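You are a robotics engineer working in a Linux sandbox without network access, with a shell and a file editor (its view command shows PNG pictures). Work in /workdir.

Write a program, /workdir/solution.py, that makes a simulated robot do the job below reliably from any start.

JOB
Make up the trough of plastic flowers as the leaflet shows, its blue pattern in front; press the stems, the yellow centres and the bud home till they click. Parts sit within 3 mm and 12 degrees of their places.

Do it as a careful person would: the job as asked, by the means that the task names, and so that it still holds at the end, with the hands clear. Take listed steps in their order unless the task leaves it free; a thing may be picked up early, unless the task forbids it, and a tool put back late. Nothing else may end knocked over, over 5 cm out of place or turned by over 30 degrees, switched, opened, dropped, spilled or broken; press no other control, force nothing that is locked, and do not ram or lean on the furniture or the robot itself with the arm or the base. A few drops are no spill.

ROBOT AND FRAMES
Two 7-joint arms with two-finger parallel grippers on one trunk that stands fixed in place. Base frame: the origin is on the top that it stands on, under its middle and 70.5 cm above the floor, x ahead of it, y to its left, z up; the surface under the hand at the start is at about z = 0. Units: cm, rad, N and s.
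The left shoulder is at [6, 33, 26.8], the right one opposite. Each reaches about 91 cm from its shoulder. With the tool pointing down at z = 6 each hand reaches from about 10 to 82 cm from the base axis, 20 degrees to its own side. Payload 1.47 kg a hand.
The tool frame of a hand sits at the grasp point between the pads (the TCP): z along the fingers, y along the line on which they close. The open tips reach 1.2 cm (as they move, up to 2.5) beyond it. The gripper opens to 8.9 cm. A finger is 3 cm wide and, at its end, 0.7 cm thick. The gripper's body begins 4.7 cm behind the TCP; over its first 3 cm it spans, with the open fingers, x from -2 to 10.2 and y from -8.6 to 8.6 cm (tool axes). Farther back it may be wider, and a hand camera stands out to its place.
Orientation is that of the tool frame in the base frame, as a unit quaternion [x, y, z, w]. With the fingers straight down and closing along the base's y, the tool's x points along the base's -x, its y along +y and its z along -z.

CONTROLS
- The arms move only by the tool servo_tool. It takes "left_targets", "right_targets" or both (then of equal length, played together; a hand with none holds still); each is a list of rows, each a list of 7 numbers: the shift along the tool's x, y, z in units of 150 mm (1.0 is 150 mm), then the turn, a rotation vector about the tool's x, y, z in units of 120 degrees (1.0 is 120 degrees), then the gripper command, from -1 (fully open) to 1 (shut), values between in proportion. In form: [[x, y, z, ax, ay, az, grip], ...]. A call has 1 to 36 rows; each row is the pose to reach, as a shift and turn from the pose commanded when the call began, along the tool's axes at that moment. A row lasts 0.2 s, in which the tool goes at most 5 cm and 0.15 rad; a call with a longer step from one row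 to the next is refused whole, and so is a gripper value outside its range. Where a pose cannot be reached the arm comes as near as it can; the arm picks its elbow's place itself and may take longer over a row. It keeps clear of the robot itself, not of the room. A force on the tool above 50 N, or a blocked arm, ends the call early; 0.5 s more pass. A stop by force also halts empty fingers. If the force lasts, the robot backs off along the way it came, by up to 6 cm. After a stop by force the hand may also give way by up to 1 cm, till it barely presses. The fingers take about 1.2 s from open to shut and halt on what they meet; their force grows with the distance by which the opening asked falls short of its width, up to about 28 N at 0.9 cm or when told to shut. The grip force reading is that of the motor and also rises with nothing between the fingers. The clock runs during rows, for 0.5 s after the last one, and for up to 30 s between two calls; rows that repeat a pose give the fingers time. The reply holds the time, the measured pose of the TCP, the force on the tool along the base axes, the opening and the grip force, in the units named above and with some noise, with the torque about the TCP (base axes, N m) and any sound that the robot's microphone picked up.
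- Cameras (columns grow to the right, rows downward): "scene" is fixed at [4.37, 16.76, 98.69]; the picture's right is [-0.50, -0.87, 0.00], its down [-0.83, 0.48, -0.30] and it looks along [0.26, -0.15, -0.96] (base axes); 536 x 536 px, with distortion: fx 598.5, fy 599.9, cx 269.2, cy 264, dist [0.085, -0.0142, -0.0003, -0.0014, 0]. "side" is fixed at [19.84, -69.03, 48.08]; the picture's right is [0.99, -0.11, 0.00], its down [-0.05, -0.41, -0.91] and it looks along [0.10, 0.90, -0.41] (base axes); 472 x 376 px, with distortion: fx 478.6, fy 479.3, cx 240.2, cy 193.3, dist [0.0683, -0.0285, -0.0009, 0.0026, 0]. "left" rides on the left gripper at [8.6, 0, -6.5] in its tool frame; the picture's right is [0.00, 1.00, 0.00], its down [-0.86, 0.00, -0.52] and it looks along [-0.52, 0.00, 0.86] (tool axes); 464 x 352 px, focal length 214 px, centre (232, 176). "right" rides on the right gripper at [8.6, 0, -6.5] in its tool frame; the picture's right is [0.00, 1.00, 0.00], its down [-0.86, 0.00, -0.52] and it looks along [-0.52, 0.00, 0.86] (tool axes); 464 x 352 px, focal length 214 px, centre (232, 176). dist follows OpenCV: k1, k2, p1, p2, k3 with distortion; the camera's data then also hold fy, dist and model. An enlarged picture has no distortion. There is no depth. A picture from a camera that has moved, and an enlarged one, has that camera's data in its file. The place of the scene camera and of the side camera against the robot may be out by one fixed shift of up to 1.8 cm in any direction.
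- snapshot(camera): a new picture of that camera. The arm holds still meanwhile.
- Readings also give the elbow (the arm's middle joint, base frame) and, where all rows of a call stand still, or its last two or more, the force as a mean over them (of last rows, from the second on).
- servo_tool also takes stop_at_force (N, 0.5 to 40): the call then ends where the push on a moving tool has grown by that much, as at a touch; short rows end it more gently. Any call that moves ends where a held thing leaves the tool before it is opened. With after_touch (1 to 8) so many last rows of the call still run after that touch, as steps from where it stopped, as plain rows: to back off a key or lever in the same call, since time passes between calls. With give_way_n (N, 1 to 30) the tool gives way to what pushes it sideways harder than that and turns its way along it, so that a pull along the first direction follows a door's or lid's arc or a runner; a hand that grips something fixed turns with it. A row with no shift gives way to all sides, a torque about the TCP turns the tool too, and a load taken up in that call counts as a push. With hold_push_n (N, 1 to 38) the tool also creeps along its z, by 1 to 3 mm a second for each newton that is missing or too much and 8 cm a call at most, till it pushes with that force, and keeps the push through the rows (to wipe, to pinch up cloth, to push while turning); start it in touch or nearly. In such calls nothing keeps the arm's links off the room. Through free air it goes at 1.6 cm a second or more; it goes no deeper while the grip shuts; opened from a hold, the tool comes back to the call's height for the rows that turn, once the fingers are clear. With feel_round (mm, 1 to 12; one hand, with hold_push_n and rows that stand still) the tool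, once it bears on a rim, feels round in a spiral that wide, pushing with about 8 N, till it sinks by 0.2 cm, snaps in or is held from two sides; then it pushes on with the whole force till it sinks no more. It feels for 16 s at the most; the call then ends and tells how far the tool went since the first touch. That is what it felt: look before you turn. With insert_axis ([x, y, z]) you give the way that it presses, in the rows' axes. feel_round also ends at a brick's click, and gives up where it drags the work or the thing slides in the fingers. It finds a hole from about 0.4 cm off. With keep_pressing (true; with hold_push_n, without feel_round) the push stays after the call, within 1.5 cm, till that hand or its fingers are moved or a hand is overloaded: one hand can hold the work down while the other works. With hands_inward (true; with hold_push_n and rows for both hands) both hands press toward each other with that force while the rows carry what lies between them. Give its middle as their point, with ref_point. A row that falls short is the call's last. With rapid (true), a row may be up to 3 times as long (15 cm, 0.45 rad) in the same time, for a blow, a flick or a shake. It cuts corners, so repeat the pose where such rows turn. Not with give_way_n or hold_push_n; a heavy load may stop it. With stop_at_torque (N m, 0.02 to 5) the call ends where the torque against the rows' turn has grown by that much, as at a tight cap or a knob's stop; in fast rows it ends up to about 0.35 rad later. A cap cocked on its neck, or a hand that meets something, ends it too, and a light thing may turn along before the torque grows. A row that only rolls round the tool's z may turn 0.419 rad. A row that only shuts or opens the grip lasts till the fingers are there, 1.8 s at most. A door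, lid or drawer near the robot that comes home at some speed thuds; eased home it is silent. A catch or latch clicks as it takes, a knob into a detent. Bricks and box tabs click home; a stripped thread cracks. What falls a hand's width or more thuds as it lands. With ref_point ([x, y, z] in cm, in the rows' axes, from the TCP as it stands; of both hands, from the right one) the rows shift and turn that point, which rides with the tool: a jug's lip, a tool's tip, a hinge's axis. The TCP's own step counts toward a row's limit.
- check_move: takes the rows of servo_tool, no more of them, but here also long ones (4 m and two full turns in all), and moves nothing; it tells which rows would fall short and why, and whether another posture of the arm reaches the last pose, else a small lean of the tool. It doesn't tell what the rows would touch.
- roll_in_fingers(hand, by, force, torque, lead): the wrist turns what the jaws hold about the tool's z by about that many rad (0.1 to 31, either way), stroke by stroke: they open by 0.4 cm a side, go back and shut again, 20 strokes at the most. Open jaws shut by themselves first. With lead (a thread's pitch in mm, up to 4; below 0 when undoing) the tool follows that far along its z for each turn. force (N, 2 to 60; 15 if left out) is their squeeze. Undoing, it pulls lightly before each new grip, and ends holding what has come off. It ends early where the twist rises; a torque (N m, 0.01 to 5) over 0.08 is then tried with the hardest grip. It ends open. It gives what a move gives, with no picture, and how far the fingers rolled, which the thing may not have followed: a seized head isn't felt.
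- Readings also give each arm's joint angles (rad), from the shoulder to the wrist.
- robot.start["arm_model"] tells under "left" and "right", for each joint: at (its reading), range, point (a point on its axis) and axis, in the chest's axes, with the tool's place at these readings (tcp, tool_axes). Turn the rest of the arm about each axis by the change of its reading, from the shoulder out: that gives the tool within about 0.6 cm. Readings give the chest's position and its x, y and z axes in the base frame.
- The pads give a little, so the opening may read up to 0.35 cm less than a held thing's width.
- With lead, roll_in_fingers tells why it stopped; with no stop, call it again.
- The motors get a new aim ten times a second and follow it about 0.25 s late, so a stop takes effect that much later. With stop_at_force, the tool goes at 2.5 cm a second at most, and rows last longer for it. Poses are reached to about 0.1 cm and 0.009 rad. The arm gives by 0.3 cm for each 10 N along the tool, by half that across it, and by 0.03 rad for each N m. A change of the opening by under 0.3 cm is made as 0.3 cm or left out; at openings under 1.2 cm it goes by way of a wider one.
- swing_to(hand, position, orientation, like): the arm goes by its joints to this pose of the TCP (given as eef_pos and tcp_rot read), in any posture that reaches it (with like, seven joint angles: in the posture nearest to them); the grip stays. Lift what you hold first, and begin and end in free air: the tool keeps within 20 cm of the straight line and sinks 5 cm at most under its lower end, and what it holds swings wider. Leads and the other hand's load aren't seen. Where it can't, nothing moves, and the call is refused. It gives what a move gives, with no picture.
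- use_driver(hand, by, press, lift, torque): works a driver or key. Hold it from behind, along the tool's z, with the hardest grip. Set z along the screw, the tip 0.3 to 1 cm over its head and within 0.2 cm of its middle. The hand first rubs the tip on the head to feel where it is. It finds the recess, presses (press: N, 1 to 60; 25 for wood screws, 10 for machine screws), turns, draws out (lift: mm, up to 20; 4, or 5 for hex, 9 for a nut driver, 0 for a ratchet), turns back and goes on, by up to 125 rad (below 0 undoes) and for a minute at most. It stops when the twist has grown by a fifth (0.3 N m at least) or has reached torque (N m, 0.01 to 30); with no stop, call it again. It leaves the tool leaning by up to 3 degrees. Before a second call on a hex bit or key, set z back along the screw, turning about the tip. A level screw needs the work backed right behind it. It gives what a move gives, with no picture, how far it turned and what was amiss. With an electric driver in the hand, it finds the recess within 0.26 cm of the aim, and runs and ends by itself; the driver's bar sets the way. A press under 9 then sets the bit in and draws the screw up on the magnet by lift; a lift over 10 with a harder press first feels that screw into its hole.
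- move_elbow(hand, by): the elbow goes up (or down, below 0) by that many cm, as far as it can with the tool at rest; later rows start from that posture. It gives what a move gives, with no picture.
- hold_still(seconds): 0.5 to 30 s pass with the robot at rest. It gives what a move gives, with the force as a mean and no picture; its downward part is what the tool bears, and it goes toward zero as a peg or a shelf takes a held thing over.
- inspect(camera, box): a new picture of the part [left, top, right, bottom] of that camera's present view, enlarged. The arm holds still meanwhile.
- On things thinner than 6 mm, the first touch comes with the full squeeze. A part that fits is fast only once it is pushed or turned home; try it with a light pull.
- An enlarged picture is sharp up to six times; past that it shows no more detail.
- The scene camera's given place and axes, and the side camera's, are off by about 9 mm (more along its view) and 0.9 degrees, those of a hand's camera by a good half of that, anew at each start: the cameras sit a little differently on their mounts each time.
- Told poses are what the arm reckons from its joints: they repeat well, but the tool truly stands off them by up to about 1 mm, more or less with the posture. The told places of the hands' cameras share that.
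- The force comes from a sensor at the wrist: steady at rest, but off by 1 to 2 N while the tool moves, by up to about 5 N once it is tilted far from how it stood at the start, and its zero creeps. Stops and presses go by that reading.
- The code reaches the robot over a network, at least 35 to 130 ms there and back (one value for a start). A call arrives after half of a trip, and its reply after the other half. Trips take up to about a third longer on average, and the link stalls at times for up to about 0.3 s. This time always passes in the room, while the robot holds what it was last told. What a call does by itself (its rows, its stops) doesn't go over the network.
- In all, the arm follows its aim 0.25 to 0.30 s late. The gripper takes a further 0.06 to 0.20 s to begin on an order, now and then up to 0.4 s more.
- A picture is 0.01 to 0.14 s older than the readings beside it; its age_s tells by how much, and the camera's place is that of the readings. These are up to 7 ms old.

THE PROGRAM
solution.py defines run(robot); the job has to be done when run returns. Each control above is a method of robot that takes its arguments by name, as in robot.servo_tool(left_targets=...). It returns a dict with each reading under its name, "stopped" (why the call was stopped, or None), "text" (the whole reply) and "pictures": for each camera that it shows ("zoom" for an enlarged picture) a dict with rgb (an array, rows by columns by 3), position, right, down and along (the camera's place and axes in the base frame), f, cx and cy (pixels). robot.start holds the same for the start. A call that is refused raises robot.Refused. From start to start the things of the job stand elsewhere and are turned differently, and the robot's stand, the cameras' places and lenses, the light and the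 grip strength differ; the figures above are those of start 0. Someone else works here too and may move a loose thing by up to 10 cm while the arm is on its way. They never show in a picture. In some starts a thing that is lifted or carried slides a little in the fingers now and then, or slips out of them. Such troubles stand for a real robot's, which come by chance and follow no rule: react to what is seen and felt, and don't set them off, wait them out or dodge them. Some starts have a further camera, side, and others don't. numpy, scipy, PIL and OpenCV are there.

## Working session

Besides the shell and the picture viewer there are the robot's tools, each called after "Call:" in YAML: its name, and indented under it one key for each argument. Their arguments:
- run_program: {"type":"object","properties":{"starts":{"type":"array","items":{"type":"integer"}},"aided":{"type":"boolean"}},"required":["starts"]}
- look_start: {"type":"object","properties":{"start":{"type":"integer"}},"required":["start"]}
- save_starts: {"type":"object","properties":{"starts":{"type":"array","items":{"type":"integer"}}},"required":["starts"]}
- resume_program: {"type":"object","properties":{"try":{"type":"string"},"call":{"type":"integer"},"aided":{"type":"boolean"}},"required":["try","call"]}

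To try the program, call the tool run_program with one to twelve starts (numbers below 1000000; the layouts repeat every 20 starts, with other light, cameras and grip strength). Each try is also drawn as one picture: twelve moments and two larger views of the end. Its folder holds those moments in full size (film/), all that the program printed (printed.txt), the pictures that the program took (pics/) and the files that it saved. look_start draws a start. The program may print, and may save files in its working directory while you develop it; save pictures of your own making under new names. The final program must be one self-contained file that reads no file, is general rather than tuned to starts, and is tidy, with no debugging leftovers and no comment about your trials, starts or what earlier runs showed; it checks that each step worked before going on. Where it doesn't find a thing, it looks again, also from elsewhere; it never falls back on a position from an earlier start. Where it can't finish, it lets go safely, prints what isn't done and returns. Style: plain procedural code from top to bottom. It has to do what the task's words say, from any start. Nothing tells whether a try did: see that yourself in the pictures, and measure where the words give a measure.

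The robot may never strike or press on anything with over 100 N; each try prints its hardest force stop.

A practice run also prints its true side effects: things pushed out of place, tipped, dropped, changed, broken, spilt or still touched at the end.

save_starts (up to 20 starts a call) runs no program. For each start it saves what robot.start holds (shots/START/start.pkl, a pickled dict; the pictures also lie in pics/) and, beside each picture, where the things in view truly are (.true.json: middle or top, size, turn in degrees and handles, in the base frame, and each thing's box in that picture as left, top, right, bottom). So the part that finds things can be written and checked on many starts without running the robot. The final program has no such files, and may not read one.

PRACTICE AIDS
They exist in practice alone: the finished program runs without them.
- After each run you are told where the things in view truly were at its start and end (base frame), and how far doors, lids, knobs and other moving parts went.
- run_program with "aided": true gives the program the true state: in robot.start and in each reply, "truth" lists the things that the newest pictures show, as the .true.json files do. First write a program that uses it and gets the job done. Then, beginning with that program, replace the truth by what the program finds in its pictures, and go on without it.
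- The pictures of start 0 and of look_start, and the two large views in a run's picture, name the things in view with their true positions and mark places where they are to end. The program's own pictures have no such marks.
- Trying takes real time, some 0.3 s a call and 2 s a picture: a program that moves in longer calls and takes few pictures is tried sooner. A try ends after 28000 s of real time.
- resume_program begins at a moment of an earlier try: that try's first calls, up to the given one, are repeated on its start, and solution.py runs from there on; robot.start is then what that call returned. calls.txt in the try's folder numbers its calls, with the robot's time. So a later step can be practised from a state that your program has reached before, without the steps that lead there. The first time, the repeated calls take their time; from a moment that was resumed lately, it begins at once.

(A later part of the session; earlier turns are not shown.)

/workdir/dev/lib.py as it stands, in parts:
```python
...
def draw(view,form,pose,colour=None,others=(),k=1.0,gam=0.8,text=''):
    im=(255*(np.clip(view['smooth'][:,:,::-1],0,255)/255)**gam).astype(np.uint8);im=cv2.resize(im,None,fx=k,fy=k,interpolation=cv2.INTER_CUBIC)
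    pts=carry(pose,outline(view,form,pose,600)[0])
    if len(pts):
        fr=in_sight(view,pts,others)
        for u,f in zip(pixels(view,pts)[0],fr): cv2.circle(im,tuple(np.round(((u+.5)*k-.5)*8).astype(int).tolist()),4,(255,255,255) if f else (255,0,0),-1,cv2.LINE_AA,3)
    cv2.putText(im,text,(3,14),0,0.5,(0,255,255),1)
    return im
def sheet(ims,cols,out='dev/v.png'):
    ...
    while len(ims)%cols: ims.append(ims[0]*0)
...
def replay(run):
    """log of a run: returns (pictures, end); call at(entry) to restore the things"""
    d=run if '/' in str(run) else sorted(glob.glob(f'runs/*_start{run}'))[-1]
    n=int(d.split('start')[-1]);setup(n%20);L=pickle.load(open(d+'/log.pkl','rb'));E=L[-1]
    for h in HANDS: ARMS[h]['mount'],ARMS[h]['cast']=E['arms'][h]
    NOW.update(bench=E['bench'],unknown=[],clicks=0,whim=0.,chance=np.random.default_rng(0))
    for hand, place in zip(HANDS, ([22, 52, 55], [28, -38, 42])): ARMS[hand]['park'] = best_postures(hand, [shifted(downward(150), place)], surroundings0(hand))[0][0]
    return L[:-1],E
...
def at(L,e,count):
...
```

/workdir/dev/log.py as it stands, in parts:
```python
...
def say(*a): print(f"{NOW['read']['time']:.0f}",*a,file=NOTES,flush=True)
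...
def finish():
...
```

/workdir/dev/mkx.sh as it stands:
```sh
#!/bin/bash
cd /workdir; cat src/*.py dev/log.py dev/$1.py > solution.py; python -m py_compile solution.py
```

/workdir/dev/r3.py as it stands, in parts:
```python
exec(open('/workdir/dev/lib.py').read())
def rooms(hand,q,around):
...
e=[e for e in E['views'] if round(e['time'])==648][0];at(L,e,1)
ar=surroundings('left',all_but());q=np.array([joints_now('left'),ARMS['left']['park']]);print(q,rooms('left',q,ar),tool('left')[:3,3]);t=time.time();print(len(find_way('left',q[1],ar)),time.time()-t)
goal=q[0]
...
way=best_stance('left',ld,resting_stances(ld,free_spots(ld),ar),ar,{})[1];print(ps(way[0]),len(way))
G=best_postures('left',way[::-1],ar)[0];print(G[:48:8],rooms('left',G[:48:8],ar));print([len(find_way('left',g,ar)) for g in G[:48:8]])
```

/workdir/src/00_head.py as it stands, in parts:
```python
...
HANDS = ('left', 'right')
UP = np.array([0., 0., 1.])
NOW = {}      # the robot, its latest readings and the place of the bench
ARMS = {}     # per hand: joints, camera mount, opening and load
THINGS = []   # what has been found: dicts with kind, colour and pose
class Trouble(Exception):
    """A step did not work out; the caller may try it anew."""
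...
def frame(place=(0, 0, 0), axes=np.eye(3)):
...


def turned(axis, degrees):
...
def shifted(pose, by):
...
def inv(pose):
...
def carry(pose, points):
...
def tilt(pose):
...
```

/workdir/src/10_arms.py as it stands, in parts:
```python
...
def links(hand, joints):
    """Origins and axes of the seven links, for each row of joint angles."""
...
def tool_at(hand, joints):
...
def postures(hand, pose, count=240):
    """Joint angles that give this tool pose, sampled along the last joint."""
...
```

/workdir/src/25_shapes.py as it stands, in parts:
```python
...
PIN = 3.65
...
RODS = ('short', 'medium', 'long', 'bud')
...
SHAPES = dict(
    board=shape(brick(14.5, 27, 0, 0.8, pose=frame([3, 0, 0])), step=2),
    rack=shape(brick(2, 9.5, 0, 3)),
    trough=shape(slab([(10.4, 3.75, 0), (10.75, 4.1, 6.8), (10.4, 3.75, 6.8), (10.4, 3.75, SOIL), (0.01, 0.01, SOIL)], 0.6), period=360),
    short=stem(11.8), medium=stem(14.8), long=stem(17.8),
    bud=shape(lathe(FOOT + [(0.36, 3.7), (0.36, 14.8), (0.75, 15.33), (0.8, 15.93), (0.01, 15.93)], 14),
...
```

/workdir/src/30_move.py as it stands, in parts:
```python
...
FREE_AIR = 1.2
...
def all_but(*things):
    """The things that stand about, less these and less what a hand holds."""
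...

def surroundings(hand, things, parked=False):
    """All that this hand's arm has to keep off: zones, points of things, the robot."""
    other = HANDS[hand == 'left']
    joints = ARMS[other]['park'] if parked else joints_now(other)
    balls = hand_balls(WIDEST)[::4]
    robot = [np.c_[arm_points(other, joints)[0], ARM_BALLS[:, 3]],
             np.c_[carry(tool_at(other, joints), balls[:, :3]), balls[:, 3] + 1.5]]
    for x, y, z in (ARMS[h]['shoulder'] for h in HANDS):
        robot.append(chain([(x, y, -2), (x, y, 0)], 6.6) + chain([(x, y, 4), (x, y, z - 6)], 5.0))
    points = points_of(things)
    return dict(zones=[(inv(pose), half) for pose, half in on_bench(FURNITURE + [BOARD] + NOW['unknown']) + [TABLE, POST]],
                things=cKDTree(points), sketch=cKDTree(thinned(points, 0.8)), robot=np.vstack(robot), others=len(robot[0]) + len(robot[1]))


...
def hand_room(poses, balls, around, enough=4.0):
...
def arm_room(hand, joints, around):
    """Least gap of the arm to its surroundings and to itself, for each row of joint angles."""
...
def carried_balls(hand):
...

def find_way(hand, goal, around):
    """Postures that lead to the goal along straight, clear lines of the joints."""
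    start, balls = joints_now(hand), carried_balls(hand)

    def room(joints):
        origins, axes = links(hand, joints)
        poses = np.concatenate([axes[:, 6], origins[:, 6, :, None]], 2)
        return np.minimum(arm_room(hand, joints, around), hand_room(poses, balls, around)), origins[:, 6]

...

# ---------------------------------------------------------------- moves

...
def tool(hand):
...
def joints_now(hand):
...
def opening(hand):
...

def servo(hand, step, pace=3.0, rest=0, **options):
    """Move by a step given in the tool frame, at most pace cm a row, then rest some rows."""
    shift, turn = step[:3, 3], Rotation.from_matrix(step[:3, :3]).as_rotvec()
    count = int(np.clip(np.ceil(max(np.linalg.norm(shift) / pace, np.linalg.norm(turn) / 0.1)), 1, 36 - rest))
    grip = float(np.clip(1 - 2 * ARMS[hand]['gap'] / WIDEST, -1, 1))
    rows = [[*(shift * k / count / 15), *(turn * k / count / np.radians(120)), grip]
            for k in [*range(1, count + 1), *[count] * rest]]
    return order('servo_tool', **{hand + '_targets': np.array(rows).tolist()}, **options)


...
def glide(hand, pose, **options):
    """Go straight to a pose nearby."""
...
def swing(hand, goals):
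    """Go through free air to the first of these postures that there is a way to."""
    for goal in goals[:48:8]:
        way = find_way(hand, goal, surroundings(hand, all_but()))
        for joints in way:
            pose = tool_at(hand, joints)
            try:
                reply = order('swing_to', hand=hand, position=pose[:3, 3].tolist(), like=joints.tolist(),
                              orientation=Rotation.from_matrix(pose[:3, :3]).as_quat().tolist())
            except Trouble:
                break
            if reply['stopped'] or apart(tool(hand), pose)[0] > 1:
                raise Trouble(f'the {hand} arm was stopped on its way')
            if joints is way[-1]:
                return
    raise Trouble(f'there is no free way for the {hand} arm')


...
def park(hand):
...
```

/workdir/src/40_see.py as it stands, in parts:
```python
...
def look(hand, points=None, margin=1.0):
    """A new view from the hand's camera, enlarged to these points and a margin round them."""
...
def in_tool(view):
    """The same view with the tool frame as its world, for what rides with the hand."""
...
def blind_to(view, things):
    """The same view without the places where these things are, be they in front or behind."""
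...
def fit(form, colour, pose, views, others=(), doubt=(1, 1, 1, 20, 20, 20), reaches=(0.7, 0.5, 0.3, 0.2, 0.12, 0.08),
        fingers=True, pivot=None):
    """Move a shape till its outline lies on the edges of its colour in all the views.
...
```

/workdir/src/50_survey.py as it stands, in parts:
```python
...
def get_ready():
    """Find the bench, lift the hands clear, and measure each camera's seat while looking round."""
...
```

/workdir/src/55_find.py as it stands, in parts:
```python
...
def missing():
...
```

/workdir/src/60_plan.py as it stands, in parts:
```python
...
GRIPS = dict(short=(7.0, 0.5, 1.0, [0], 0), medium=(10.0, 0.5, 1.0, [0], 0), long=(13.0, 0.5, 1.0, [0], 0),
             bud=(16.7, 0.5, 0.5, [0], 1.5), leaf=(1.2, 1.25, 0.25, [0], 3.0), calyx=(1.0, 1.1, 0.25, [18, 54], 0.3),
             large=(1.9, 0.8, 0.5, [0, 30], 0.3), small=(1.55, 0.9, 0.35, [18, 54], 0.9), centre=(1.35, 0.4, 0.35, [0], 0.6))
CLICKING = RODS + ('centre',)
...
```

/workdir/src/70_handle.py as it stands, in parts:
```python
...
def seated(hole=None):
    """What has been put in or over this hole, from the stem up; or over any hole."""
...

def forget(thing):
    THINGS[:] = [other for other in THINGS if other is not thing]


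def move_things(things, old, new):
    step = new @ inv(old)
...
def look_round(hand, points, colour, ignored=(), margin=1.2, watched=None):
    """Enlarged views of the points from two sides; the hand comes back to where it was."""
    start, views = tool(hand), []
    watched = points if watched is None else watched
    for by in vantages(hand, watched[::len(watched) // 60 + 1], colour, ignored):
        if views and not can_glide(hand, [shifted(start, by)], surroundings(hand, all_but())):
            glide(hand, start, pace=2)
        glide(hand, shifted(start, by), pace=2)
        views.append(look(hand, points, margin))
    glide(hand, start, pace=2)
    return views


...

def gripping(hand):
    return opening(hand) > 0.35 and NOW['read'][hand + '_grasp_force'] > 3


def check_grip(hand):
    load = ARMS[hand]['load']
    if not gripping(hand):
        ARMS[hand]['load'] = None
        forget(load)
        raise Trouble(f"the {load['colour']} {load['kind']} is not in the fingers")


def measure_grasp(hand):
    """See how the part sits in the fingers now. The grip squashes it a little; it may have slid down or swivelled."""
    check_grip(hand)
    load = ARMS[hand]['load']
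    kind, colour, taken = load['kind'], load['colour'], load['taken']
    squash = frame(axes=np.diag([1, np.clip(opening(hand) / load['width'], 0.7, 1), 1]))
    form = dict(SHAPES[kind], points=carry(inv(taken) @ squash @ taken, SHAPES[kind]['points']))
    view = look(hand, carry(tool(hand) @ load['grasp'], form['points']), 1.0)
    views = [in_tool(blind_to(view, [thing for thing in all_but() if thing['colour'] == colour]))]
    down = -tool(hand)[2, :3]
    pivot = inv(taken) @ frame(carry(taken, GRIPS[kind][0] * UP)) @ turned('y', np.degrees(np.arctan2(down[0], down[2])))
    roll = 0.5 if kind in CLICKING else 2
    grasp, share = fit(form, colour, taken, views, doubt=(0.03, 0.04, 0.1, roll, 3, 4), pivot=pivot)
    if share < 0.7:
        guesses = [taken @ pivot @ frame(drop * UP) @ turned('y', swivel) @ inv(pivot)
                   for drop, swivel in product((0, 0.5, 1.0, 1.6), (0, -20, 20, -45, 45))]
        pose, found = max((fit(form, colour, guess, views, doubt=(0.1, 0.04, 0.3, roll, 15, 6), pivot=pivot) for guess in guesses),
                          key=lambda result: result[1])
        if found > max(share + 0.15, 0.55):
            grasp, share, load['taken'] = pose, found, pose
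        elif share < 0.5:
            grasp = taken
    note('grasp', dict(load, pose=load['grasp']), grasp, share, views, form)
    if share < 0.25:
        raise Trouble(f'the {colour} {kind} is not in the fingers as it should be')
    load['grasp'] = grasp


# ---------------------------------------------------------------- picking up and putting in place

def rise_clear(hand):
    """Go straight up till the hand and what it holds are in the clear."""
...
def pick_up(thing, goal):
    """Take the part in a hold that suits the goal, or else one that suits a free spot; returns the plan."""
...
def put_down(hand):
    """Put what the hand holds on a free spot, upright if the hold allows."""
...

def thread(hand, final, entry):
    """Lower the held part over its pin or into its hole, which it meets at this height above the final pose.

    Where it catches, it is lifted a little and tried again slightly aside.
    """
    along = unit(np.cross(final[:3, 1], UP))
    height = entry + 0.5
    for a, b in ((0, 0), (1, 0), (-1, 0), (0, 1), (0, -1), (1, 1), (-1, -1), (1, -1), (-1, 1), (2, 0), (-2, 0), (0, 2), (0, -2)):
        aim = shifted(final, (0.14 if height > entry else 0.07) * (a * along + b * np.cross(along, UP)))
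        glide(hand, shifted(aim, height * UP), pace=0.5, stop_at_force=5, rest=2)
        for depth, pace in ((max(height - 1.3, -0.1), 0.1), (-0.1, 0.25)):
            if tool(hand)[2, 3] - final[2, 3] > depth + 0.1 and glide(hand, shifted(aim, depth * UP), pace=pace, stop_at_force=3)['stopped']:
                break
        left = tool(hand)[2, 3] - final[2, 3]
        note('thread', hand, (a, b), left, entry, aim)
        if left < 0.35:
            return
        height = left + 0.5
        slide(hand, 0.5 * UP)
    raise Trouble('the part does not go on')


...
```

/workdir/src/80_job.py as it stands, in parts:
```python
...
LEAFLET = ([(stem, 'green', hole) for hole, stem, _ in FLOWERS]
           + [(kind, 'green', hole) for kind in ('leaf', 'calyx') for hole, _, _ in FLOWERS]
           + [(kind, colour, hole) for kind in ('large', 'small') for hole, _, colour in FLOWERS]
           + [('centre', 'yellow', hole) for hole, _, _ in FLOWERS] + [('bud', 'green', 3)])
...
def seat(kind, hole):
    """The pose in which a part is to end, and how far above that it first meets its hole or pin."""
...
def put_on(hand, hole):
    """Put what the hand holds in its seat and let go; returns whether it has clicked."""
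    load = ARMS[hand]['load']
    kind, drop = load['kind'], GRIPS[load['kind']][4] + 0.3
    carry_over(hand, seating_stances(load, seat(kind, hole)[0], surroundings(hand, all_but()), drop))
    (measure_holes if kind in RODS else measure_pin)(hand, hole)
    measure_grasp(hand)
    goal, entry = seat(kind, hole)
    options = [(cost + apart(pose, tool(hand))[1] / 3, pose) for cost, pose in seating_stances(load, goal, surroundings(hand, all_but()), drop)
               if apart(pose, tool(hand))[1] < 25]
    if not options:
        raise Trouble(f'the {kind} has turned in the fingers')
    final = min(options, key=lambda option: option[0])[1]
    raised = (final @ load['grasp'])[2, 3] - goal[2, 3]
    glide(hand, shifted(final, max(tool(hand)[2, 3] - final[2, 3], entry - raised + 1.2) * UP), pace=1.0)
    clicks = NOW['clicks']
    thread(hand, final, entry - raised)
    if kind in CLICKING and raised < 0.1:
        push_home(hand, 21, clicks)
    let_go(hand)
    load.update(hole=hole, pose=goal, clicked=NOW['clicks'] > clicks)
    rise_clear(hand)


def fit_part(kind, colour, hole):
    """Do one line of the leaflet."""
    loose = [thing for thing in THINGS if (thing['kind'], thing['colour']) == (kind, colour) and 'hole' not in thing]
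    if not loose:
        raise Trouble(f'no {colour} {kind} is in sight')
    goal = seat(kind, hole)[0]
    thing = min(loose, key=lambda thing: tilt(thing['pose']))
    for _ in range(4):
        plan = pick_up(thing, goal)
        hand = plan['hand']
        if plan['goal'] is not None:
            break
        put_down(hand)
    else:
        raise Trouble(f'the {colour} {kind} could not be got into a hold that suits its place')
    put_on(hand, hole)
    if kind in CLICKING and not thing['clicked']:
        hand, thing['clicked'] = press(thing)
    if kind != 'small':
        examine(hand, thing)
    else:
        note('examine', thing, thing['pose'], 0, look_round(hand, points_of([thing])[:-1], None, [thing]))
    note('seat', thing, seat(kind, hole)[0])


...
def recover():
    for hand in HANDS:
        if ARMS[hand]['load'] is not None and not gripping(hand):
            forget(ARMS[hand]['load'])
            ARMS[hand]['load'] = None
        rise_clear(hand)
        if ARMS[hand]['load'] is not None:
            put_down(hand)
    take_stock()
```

```bash
cd /workdir; python - <<'E'
p='src/30_move.py';s=open(p).read()
a=s.index("def find_way(");b=s.index("# ---------------------------------------------------------------- moves")
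s=s[:a]+'''def find_way(hand, goal, around, patience):
    """Postures that lead to the goal along straight, clear lines of the joints; two trees grow till they meet."""
    start, balls, chance = joints_now(hand), carried_balls(hand), NOW['chance']
    low, high = ARMS[hand]['range'][:, 0] + 0.1, ARMS[hand]['range'][:, 1] - 0.1

    def room(joints):
        origins, axes = links(hand, joints)
        poses = np.concatenate([axes[:, 6], origins[:, 6, :, None]], 2)
        return np.minimum(arm_room(hand, joints, around), hand_room(poses, balls, around)), origins[:, 6]

    ends = np.minimum(room(np.array([start, goal]))[0] - 0.25, FREE_AIR)

    def clear(a, b, margin):
        count = int(np.ceil(abs((b - a) * [6, 6, 4, 4, 3, 3, 1.5]).max() * 5)) + 2
        for share in (np.linspace(0, 1, 7), np.linspace(0, 1, count)):
            joints = a + (b - a) * share[:, None]
            need = np.minimum(*(end + margin ** 2 * abs(joints - near).max(1) for end, near in zip(ends, (start, goal))))
            gap, path = room(joints)
            stray = np.linalg.norm(path - (path[0] + (path[-1] - path[0]) * share[:, None]), axis=1).max()
            if (gap < np.minimum(need, margin)).any() or stray > 15 or path[:, 2].min() < path[[0, -1], 2].min() - 3.5 or path[:, 0].min() < 0:
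                return False
        return True

    if clear(start, goal, 2.0):
        return [goal]
    trees = [[[start]], [[goal]]]
    for turn in range(patience):
        margin, side = 2.0 if turn < 250 else 1.1, turn % 2
        root = trees[side][0][0]
        if turn < 8:
            lifted = np.vstack([postures(hand, shifted(tool_at(hand, root), (5 + 3 * turn) * UP)), root])[:-1]
            aim = lifted[np.linalg.norm(lifted - root, axis=1).argmin()] if len(lifted) else root
        else:
            aim = np.clip(root + (trees[1 - side][0][0] - root) * chance.uniform(0, 1, 7) ** 2 + chance.normal(0, chance.uniform(0.1, 0.9), 7), low, high)
        branch = min(trees[side], key=lambda way: np.linalg.norm(way[-1] - aim))
        stop = branch[-1] + (aim - branch[-1]) / max(1, np.linalg.norm(aim - branch[-1]) / chance.uniform(0.3, 1.5 + 2 * (turn < 8)))
        if not clear(branch[-1], stop, margin):
            continue
        trees[side].append([*branch, stop])
        for other in sorted(trees[1 - side], key=lambda way: np.linalg.norm(way[-1] - stop))[:3]:
            if clear(stop, other[-1], margin):
                way = [*branch, stop, *other[::-1]][::1 - 2 * side]
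                short = [0]
                while short[-1] < len(way) - 1:
                    short.append(next(k for k in range(len(way) - 1, short[-1], -1) if k == short[-1] + 1 or clear(way[short[-1]], way[k], margin)))
                return [way[k] for k in short[1:]]
    return []


'''+s[b:]
s=s.replace("""    for goal in goals[:48:8]:
        way = find_way(hand, goal, surroundings(hand, all_but()))
""","""    around = surroundings(hand, all_but())
    for patience, goal in product((250, 2000), goals[:32:8]):
        way = find_way(hand, goal, around, patience)
""")
s=s.replace("""                raise Trouble(f'the {hand} arm was stopped on its way')
""","""                raise Trouble(f'the {hand} arm was stopped on its way')
            check_grip(hand)
""")
s=s.replace("""def servo(hand""",'''def gripping(hand):
    return opening(hand) > 0.35 and NOW['read'][hand + '_grasp_force'] > 2


def check_grip(hand):
    load = ARMS[hand]['load']
    if load is not None and not gripping(hand):
        ARMS[hand]['load'] = None
        forget(load)
        raise Trouble(f"the {load['colour']} {load['kind']} is not in the fingers")


def servo(hand''')
s=s.replace("""def surroundings(""",'''def forget(thing):
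    THINGS[:] = [other for other in THINGS if other is not thing]


def surroundings(''')
open(p,'w').write(s)

p='src/70_handle.py';s=open(p).read()
s=s.replace('''def forget(thing):
    THINGS[:] = [other for other in THINGS if other is not thing]


''','')
a=s.index("def gripping(hand):");b=s.index("# ---------------------------------------------------------------- picking up")
s=s[:a]+'''def measure_grasp(hand):
    """See how the part sits in the fingers now. The grip squashes a thin part a little; any may have slid down or swivelled."""
    check_grip(hand)
    load = ARMS[hand]['load']
    kind, colour, taken = load['kind'], load['colour'], load['taken']
    rod, down = kind in RODS, -tool(hand)[2, :3] * [1, 0, 1]
    squash = frame(axes=np.diag([1, 1 if kind in CLICKING else np.clip(opening(hand) / load['width'], 0.7, 1), 1]))
    form = dict(SHAPES[kind], points=carry(inv(taken) @ squash @ taken, SHAPES[kind]['points']))
    pivot = inv(taken) @ frame(carry(taken, GRIPS[kind][0] * UP)) @ turned('y', np.degrees(np.arctan2(down[0], down[2])))

    def seen(guesses, doubt):
        view = look(hand, np.vstack([carry(tool(hand) @ guess, form['points']) for guess in guesses]))
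        views = [in_tool(blind_to(view, [thing for thing in all_but() if thing['colour'] == colour]))]
        return max(((*fit(form, colour, guess, views, doubt=doubt, pivot=pivot), views) for guess in guesses), key=lambda result: result[1])

    grasp, share, views = seen([taken], (0.03, 0.03, 0.1, 0.5, 3, 3))
    note('grasp', dict(load, pose=load['grasp']), grasp, share, views, form)
    if share < (0.93 if rod else 0.7):
        slides = product(np.arange(0, 6, 0.7), [0]) if rod else product((0, 0.5, 1.0, 1.6), (0, -20, 20, -45, 45))
        pose, found, views = seen([taken @ pivot @ frame(drop * UP) @ turned('y', swivel) @ inv(pivot) for drop, swivel in slides],
                                  (0.1, 0.03, 0.3, 0.5, 4 if rod else 15, 6))
        if found > max(share + (0.06 if rod else 0.15), 0.55):
            note('grasp', dict(load, pose=load['grasp']), pose, found, views, form)
            grasp, share, load['taken'] = pose, found, pose
    if share < 0.25:
        raise Trouble(f'the {colour} {kind} is not in the fingers as it should be')
    load['grasp'] = grasp if share > 0.5 else taken


'''+s[b:]
s=s.replace("""    measure_grasp(hand)
    return plan""","""    measure_grasp(hand)
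    rise_clear(hand)
    return plan""")
s=s.replace("""        glide(hand, shifted(start, by), pace=2)
        views.append""","""        glide(hand, shifted(start, by), pace=2)
        check_grip(hand)
        views.append""")
s=s.replace('''def thread(hand, final, entry):
    """Lower the held part over its pin or into its hole, which it meets at this height above the final pose.

    Where it catches, it is lifted a little and tried again slightly aside.
    """''','''def thread(hand, final, entry, well_on):
    """Lower the held part over its pin or into its hole, which it meets at the height entry above the final pose.

    Where it catches, it is lifted a little and tried again slightly aside; below well_on it finds its own way.
    """''')
s=s.replace("""        if left < 0.35:
            return
""","""        if left < 0.35 or max(left, height - 0.5) < well_on:
            return
""")
open(p,'w').write(s)
p='src/80_job.py';s=open(p).read()
s=s.replace("    thread(hand, final, entry - raised)\n","    thread(hand, final, entry - raised, entry - raised - (PIN + 0.9 if kind == 'leaf' else 1.0))\n")
s=s.replace("""    loose = [thing for thing in THINGS if (thing['kind'], thing['colour']) == (kind, colour) and 'hole' not in thing]
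    if not loose:
        raise Trouble(f'no {colour} {kind} is in sight')
    goal = seat(kind, hole)[0]
    thing = min(loose, key=lambda thing: tilt(thing['pose']))
    for _ in range(4):
        plan = pick_up(thing, goal)
        hand = plan['hand']
        if plan['goal'] is not None:
            break
        put_down(hand)
    else:
        raise Trouble(f'the {colour} {kind} could not be got into a hold that suits its place')
    put_on(hand, hole)
""","""    hand = next((hand for hand in HANDS if ARMS[hand]['load'] is not None), None) or fetch(kind, colour, hole)
    thing = ARMS[hand]['load']
    put_on(hand, hole)
""")
s=s.replace('''def fit_part(''','''def fetch(kind, colour, hole):
    """Get such a part into a hold that suits its seat; returns the hand."""
    loose = [thing for thing in THINGS if (thing['kind'], thing['colour']) == (kind, colour) and 'hole' not in thing]
    if not loose:
        raise Trouble(f'no {colour} {kind} is in sight')
    thing = min(loose, key=lambda thing: tilt(thing['pose']))
    for _ in range(4):
        plan = pick_up(thing, seat(kind, hole)[0])
        if plan['goal'] is not None:
            return plan['hand']
        put_down(plan['hand'])
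    raise Trouble(f'the {colour} {kind} could not be got into a hold that suits its place')


def fit_part(''')
s=s.replace("""        if ARMS[hand]['load'] is not None:
            put_down(hand)
""","""        if ARMS[hand]['load'] is not None and ARMS[hand]['load']['kind'] not in RODS:
            put_down(hand)
""")
open(p,'w').write(s)
E
sed -i "s/len(find_way('left',q\[1\],ar))/len(find_way('left',q[1],ar,2000))/; s/print(\[len(find_way('left',g,ar)) for g in G\[:48:8\]\])/t=time.time();print([len(find_way('left',g,ar,2000)) for g in G[:48:8]],time.time()-t)/" dev/r3.py; python dev/r3.py | grep -v '^ *\[' 
cat > dev/r2.py <<'E'
exec(open('/workdir/dev/lib.py').read())
ims=[]
def note(what,t,pose,share,views,form):
    print(e['tag'],round(e['time']),round(share,2),(pose-t['taken'])[:3,3],np.degrees(Rotation.from_matrix(pose[:3,:3]@t['taken'][:3,:3].T).as_rotvec()));ims.append(draw(views[0],form,pose))
L,E=replay('runs/020_start25')
for e in E['views']:
    if e['tag'].startswith('grasp') and round(e['time'])==164:
        v=at(L,e,1)[0];look=lambda *a:v;ld=ARMS['left']['load'];ld['taken']=e['old']
        measure_grasp('left')
sheet(ims[-7:],4)
E
python dev/r2.py
```

```text
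6 0.6921498775482178
3 2.086064577102661
grasp-medium s0.59 164 0.4 [ 0.591 -0.03  -0.011] [ 0.143  3.362 -0.429]
grasp-medium s0.59 164 0.94 [ 0.05  -0.06   2.718] [ 0.33  -0.245 -1.008]Traceback (most recent call last):
  File "/workdir/dev/r3.py", line 10, in <module>
    L,E=replay(23)
        ~~~~~~^^^^
  File "<string>", line 55, in replay
FileNotFoundError: [Errno 2] No such file or directory: 'runs/021_start23/log.pkl'
```

```bash
cd /workdir; sed -i "s#sorted(glob.glob(f'runs/\*_start{run}'))\[-1\]#os.path.dirname(sorted(glob.glob(f'runs/*_start{run}/log.pkl'))[-1])#" dev/lib.py; python dev/r3.py | tail -1
cat > dev/t11.py <<'E'
import traceback,copy
def run(robot):
    NOW.update(robot=robot, read=robot.start, settled=True, clicks=0, whim=0., chance=np.random.default_rng(0))
    try:
        get_ready();NOW['first']=copy.deepcopy(THINGS);say('missing',missing());bad=set()
        for kind, colour, hole in LEAFLET:
            if hole in bad: continue
            for attempt in range(3):
                try:
                    NOW['whim']=4.*attempt
                    if attempt or bad: recover()
                    if not any(t['kind']==kind for t in seated(hole)): fit_part(kind, colour, hole)
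                    break
                except Trouble as e: say('TROUBLE',e);print(round(NOW['read']['time']),e)
            else:
                if kind!='leaf': break
        for h in HANDS: park(h)
    except Exception: say(traceback.format_exc()[-600:]);print(traceback.format_exc()[-200:])
    finally: finish()
E
dev/mkx.sh t11; timeout 560 python dev/mock.py 3 | tail
```

```text
[5, 6, 4, 4, 0, 6] 18.44961190223694
   MOCK 156 JUMP left [44.02 10.49 15.47]
   MOCK 214 JUMP left [25.58 37.6   4.01]
   MOCK 514 JUMP left [39.07 21.98  4.03]
   MOCK 692 JUMP left [27.49 -2.73 24.67]
   MOCK 840 JUMP left [39.54  7.58 24.91]
1280 the green bud is not where it was
1315 there is no hold for the green bud
   MOCK 1315 JUMP left [20.9   4.02 75.64]
1349 there is no hold for the green bud
MOCK start 3: 0 bad, robot time 1355, pics 213, calls 935, cpu 203, trough [30.5 13.   0.8] -90
```

Call:
run_program:
  starts: [20,23,25,26]
  aided: true

```text
start 20: the program ran to its end; ended at 663 s after 478 calls; force stops 0; side effects: fl calyx3 is still touched; picture: runs/022_start20/film.png
truly, at the start (base frame, cm): white flower trough middle [30.5, 8.0, 4.2], turned -90.0 degrees; leaf pair middle [26.8, 32.0, 1.7], turned -34.0 degrees; green calyx middle [17.7, 18.4, 0.6], turned -109.0 degrees; large red petal cup middle [19.7, -15.1, 2.0], turned 63.0 degrees; small red petal cup middle [17.5, -5.8, 1.1], turned -162.0 degrees; leaf pair middle [33.5, 30.5, 1.7], turned -90.0 degrees; green calyx middle [38.6, 14.6, 1.4], turned 44.0 degrees; large pink petal cup middle [33.5, -14.8, 2.0], turned -90.0 degrees; small pink petal cup middle [36.1, -8.1, 1.8], turned -5.0 degrees; leaf pair middle [42.5, 30.5, 1.7], turned -90.0 degrees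; green calyx middle [44.1, 20.6, 1.4], turned -63.0 degrees; large orange petal cup middle [43.4, -17.5, 2.0], turned 9.0 degrees; small orange petal cup middle [44.3, -4.6, 1.8], turned 23.0 degrees; short green stem middle [44.0, 10.5, 6.7], turned 0.0 degrees; yellow flower centre middle [16.3, 27.9, 0.8], turned -163.0 degrees; long green stem middle [44.0, 5.5, 9.7], turned 0.0 degrees
truly, at the end (base frame, cm): white flower trough middle [30.4, 8.1, 4.2], turned -90.0 degrees; leaf pair middle [30.4, 0.7, 9.4], turned 152.0 degrees; green calyx middle [30.4, 15.6, 13.3], turned -89.0 degrees; large red petal cup middle [19.7, -15.1, 2.0], turned 63.0 degrees; small red petal cup middle [17.4, -5.8, 1.1], turned -161.0 degrees; leaf pair middle [30.4, 8.1, 9.4], turned -28.0 degrees; green calyx middle [38.6, 14.6, 1.4], turned 44.0 degrees; large pink petal cup middle [33.5, -14.8, 2.0], turned -90.0 degrees; small pink petal cup middle [36.1, -8.1, 1.8], turned -5.0 degrees; leaf pair middle [30.4, 15.6, 9.4], turned -30.0 degrees; green calyx middle [27.9, -38.0, 40.0], turned -2.0 degrees; large orange petal cup middle [43.4, -17.5, 2.0], turned 9.0 degrees; small orange petal cup middle [44.3, -4.6, 1.8], turned 23.0 degrees; short green stem middle [30.3, 15.6, 10.4], turned 160.0 degrees; yellow flower centre middle [16.3, 27.9, 0.8], turned -163.0 degrees; long green stem middle [30.4, 8.1, 13.4], turned -94.0 degrees
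659 the part does not go on
660 the calyx cannot be brought to its place in this hold
660 the calyx cannot be brought to its place in this hold

start 23: the program ran to its end; ended at 766 s after 514 calls; force stops 0; side effects: fl calyx3 is still touched; picture: runs/022_start23/film.png
truly, at the start (base frame, cm): white flower trough middle [30.5, 13.0, 4.2], turned -90.0 degrees; leaf pair middle [25.6, 37.8, 1.7], turned -4.0 degrees; green calyx middle [26.5, 28.0, 1.4], turned -90.0 degrees; large red petal cup middle [17.5, -9.5, 1.3], turned 40.0 degrees; small red petal cup middle [21.6, 2.1, 1.8], turned -70.0 degrees; leaf pair middle [33.5, 35.5, 1.7], turned -90.0 degrees; green calyx middle [39.1, 22.1, 1.4], turned 100.0 degrees; large pink petal cup middle [35.3, -9.9, 2.0], turned -93.0 degrees; small pink petal cup middle [35.5, -2.2, 1.8], turned -90.0 degrees; leaf pair middle [42.5, 35.5, 1.7], turned -90.0 degrees; green calyx middle [44.5, 28.0, 1.4], turned -90.0 degrees; large orange petal cup middle [42.5, -9.8, 2.0], turned -90.0 degrees; small orange petal cup middle [44.5, -2.2, 1.8], turned -90.0 degrees; short green stem middle [44.0, 15.5, 6.7], turned 0.0 degrees; yellow flower centre middle [26.6, 32.3, 1.6], turned -134.0 degrees; long green stem middle [44.0, 10.5, 9.7], turned 0.0 degrees
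truly, at the end (base frame, cm): white flower trough middle [30.1, 13.2, 4.2], turned -90.0 degrees; leaf pair middle [30.1, 5.7, 9.4], turned 152.0 degrees; green calyx middle [26.5, 28.0, 1.4], turned -90.0 degrees; large red petal cup middle [17.5, -9.5, 1.3], turned 40.0 degrees; small red petal cup middle [21.6, 2.1, 1.8], turned -70.0 degrees; leaf pair middle [30.2, 13.2, 9.4], turned -30.0 degrees; green calyx middle [39.1, 22.1, 1.4], turned 100.0 degrees; large pink petal cup middle [35.3, -9.9, 2.0], turned -93.0 degrees; small pink petal cup middle [35.5, -2.2, 1.8], turned -90.0 degrees; leaf pair middle [30.1, 20.8, 9.4], turned -30.0 degrees; green calyx middle [28.4, -38.2, 39.8], turned -52.0 degrees; large orange petal cup middle [42.5, -9.8, 2.0], turned -90.0 degrees; small orange petal cup middle [44.5, -2.2, 1.8], turned -90.0 degrees; short green stem middle [30.1, 20.7, 10.4], turned 153.0 degrees; yellow flower centre middle [26.7, 32.3, 1.6], turned -134.0 degrees; long green stem middle [30.1, 13.2, 13.4], turned 155.0 degrees
507 there is no free way for the left arm
759 the part does not go on
760 the calyx cannot be brought to its place in this hold
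760 the calyx cannot be brought to its place in this hold

start 25: the program ran to its end; ended at 748 s after 501 calls; force stops 0; side effects: fl calyx1 is still touched; picture: runs/022_start25/film.png
truly, at the start (base frame, cm): white flower trough middle [25.5, 8.0, 4.2], turned -90.0 degrees; leaf pair middle [19.5, 30.5, 1.7], turned -90.0 degrees; green calyx middle [16.3, 17.1, 1.4], turned -73.0 degrees; large red petal cup middle [19.7, -16.3, 2.0], turned -69.0 degrees; small red petal cup middle [24.5, -7.7, 1.8], turned 77.0 degrees; leaf pair middle [28.5, 30.5, 1.7], turned -90.0 degrees; green calyx middle [32.9, -1.0, 1.4], turned 104.0 degrees; large pink petal cup middle [28.5, -14.8, 2.0], turned -90.0 degrees; small pink petal cup middle [30.5, -7.2, 1.8], turned -90.0 degrees; leaf pair middle [37.5, 30.5, 1.7], turned -90.0 degrees; green calyx middle [39.5, 23.0, 1.4], turned -90.0 degrees; large orange petal cup middle [37.5, -14.8, 2.0], turned -90.0 degrees; small orange petal cup middle [39.5, -7.2, 1.8], turned -90.0 degrees; short green stem middle [39.0, 10.5, 6.7], turned 0.0 degrees; yellow flower centre middle [22.7, 21.9, 1.6], turned -145.0 degrees; long green stem middle [39.0, 5.5, 9.7], turned 0.0 degrees
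truly, at the end (base frame, cm): white flower trough middle [25.4, 7.9, 4.2], turned -90.0 degrees; leaf pair middle [25.5, 7.9, 9.4], turned 157.0 degrees; green calyx middle [27.9, -38.0, 39.5], turned -51.0 degrees; large red petal cup middle [19.7, -16.3, 2.0], turned -69.0 degrees; small red petal cup middle [24.5, -7.7, 1.8], turned 77.0 degrees; leaf pair middle [25.3, 0.4, 9.4], turned -30.0 degrees; green calyx middle [32.9, -1.0, 1.4], turned 104.0 degrees; large pink petal cup middle [28.5, -14.8, 2.0], turned -90.0 degrees; small pink petal cup middle [30.5, -7.2, 1.8], turned -90.0 degrees; leaf pair middle [25.4, 15.4, 9.4], turned -30.0 degrees; green calyx middle [38.7, 28.9, 1.4], turned -90.0 degrees; large orange petal cup middle [37.5, -14.8, 2.0], turned -90.0 degrees; small orange petal cup middle [39.5, -7.2, 1.8], turned -90.0 degrees; short green stem middle [25.4, 15.4, 10.4], turned 153.0 degrees; yellow flower centre middle [22.7, 21.9, 1.6], turned -145.0 degrees; long green stem middle [25.4, 7.9, 13.4], turned 32.0 degrees
567 there is no free way for the left arm
742 the part does not go on
743 the calyx cannot be brought to its place in this hold

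start 26: the program ran to its end; ended at 620 s after 457 calls; force stops 0; side effects: none; picture: runs/022_start26/film.png
truly, at the start (base frame, cm): white flower trough middle [30.5, 18.0, 4.2], turned -90.0 degrees; leaf pair middle [21.0, 41.6, 1.7], turned 83.0 degrees; green calyx middle [26.5, 33.0, 1.4], turned -90.0 degrees; large red petal cup middle [20.0, -6.8, 2.0], turned -77.0 degrees; small red petal cup middle [21.3, 19.7, 1.8], turned 151.0 degrees; leaf pair middle [33.5, 40.5, 1.7], turned -90.0 degrees; green calyx middle [39.2, 28.9, 1.4], turned 26.0 degrees; large pink petal cup middle [33.5, -4.8, 2.0], turned -90.0 degrees; small pink petal cup middle [33.0, 3.1, 1.8], turned -94.0 degrees; leaf pair middle [42.5, 40.5, 1.7], turned -90.0 degrees; green calyx middle [44.5, 33.0, 1.4], turned -90.0 degrees; large orange petal cup middle [42.5, -4.8, 2.0], turned -90.0 degrees; small orange petal cup middle [44.5, 2.8, 1.8], turned -90.0 degrees; short green stem middle [44.0, 20.5, 6.7], turned 0.0 degrees; yellow flower centre middle [26.5, 38.1, 1.6], turned 169.0 degrees; long green stem middle [44.0, 15.5, 9.7], turned 0.0 degrees
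truly, at the end (base frame, cm): white flower trough middle [30.3, 18.1, 4.2], turned -90.0 degrees; leaf pair middle [30.2, 10.6, 9.4], turned 150.0 degrees; green calyx middle [26.5, 33.0, 1.4], turned -90.0 degrees; large red petal cup middle [20.0, -6.8, 2.0], turned -77.0 degrees; small red petal cup middle [21.3, 19.7, 1.8], turned 151.0 degrees; leaf pair middle [30.3, 25.6, 9.4], turned -31.0 degrees; green calyx middle [50.8, 40.7, 1.5], turned -2.0 degrees; large pink petal cup middle [33.5, -4.8, 2.0], turned -90.0 degrees; small pink petal cup middle [33.0, 3.1, 1.8], turned -94.0 degrees; leaf pair middle [30.3, 18.2, 9.4], turned -30.0 degrees; green calyx middle [30.2, 25.7, 13.3], turned -95.0 degrees; large orange petal cup middle [42.5, -4.8, 2.0], turned -90.0 degrees; small orange petal cup middle [44.5, 2.8, 1.8], turned -90.0 degrees; short green stem middle [30.2, 25.6, 10.4], turned 156.0 degrees; yellow flower centre middle [26.5, 38.1, 1.6], turned 169.0 degrees; long green stem middle [30.3, 18.1, 13.4], turned 161.0 degrees
615 the part does not go on
616 the calyx cannot be brought to its place in this hold
616 the calyx cannot be brought to its place in this hold
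']])
    ~~~~~^^^^^^^^^^^^^^^^^^^^^^^^^^^^
  File "solution.py", line 570, in swing
    raise Trouble(f'the {hand} arm was stopped on its way')
<run_path>.Trouble: the left arm was stopped on its way
```

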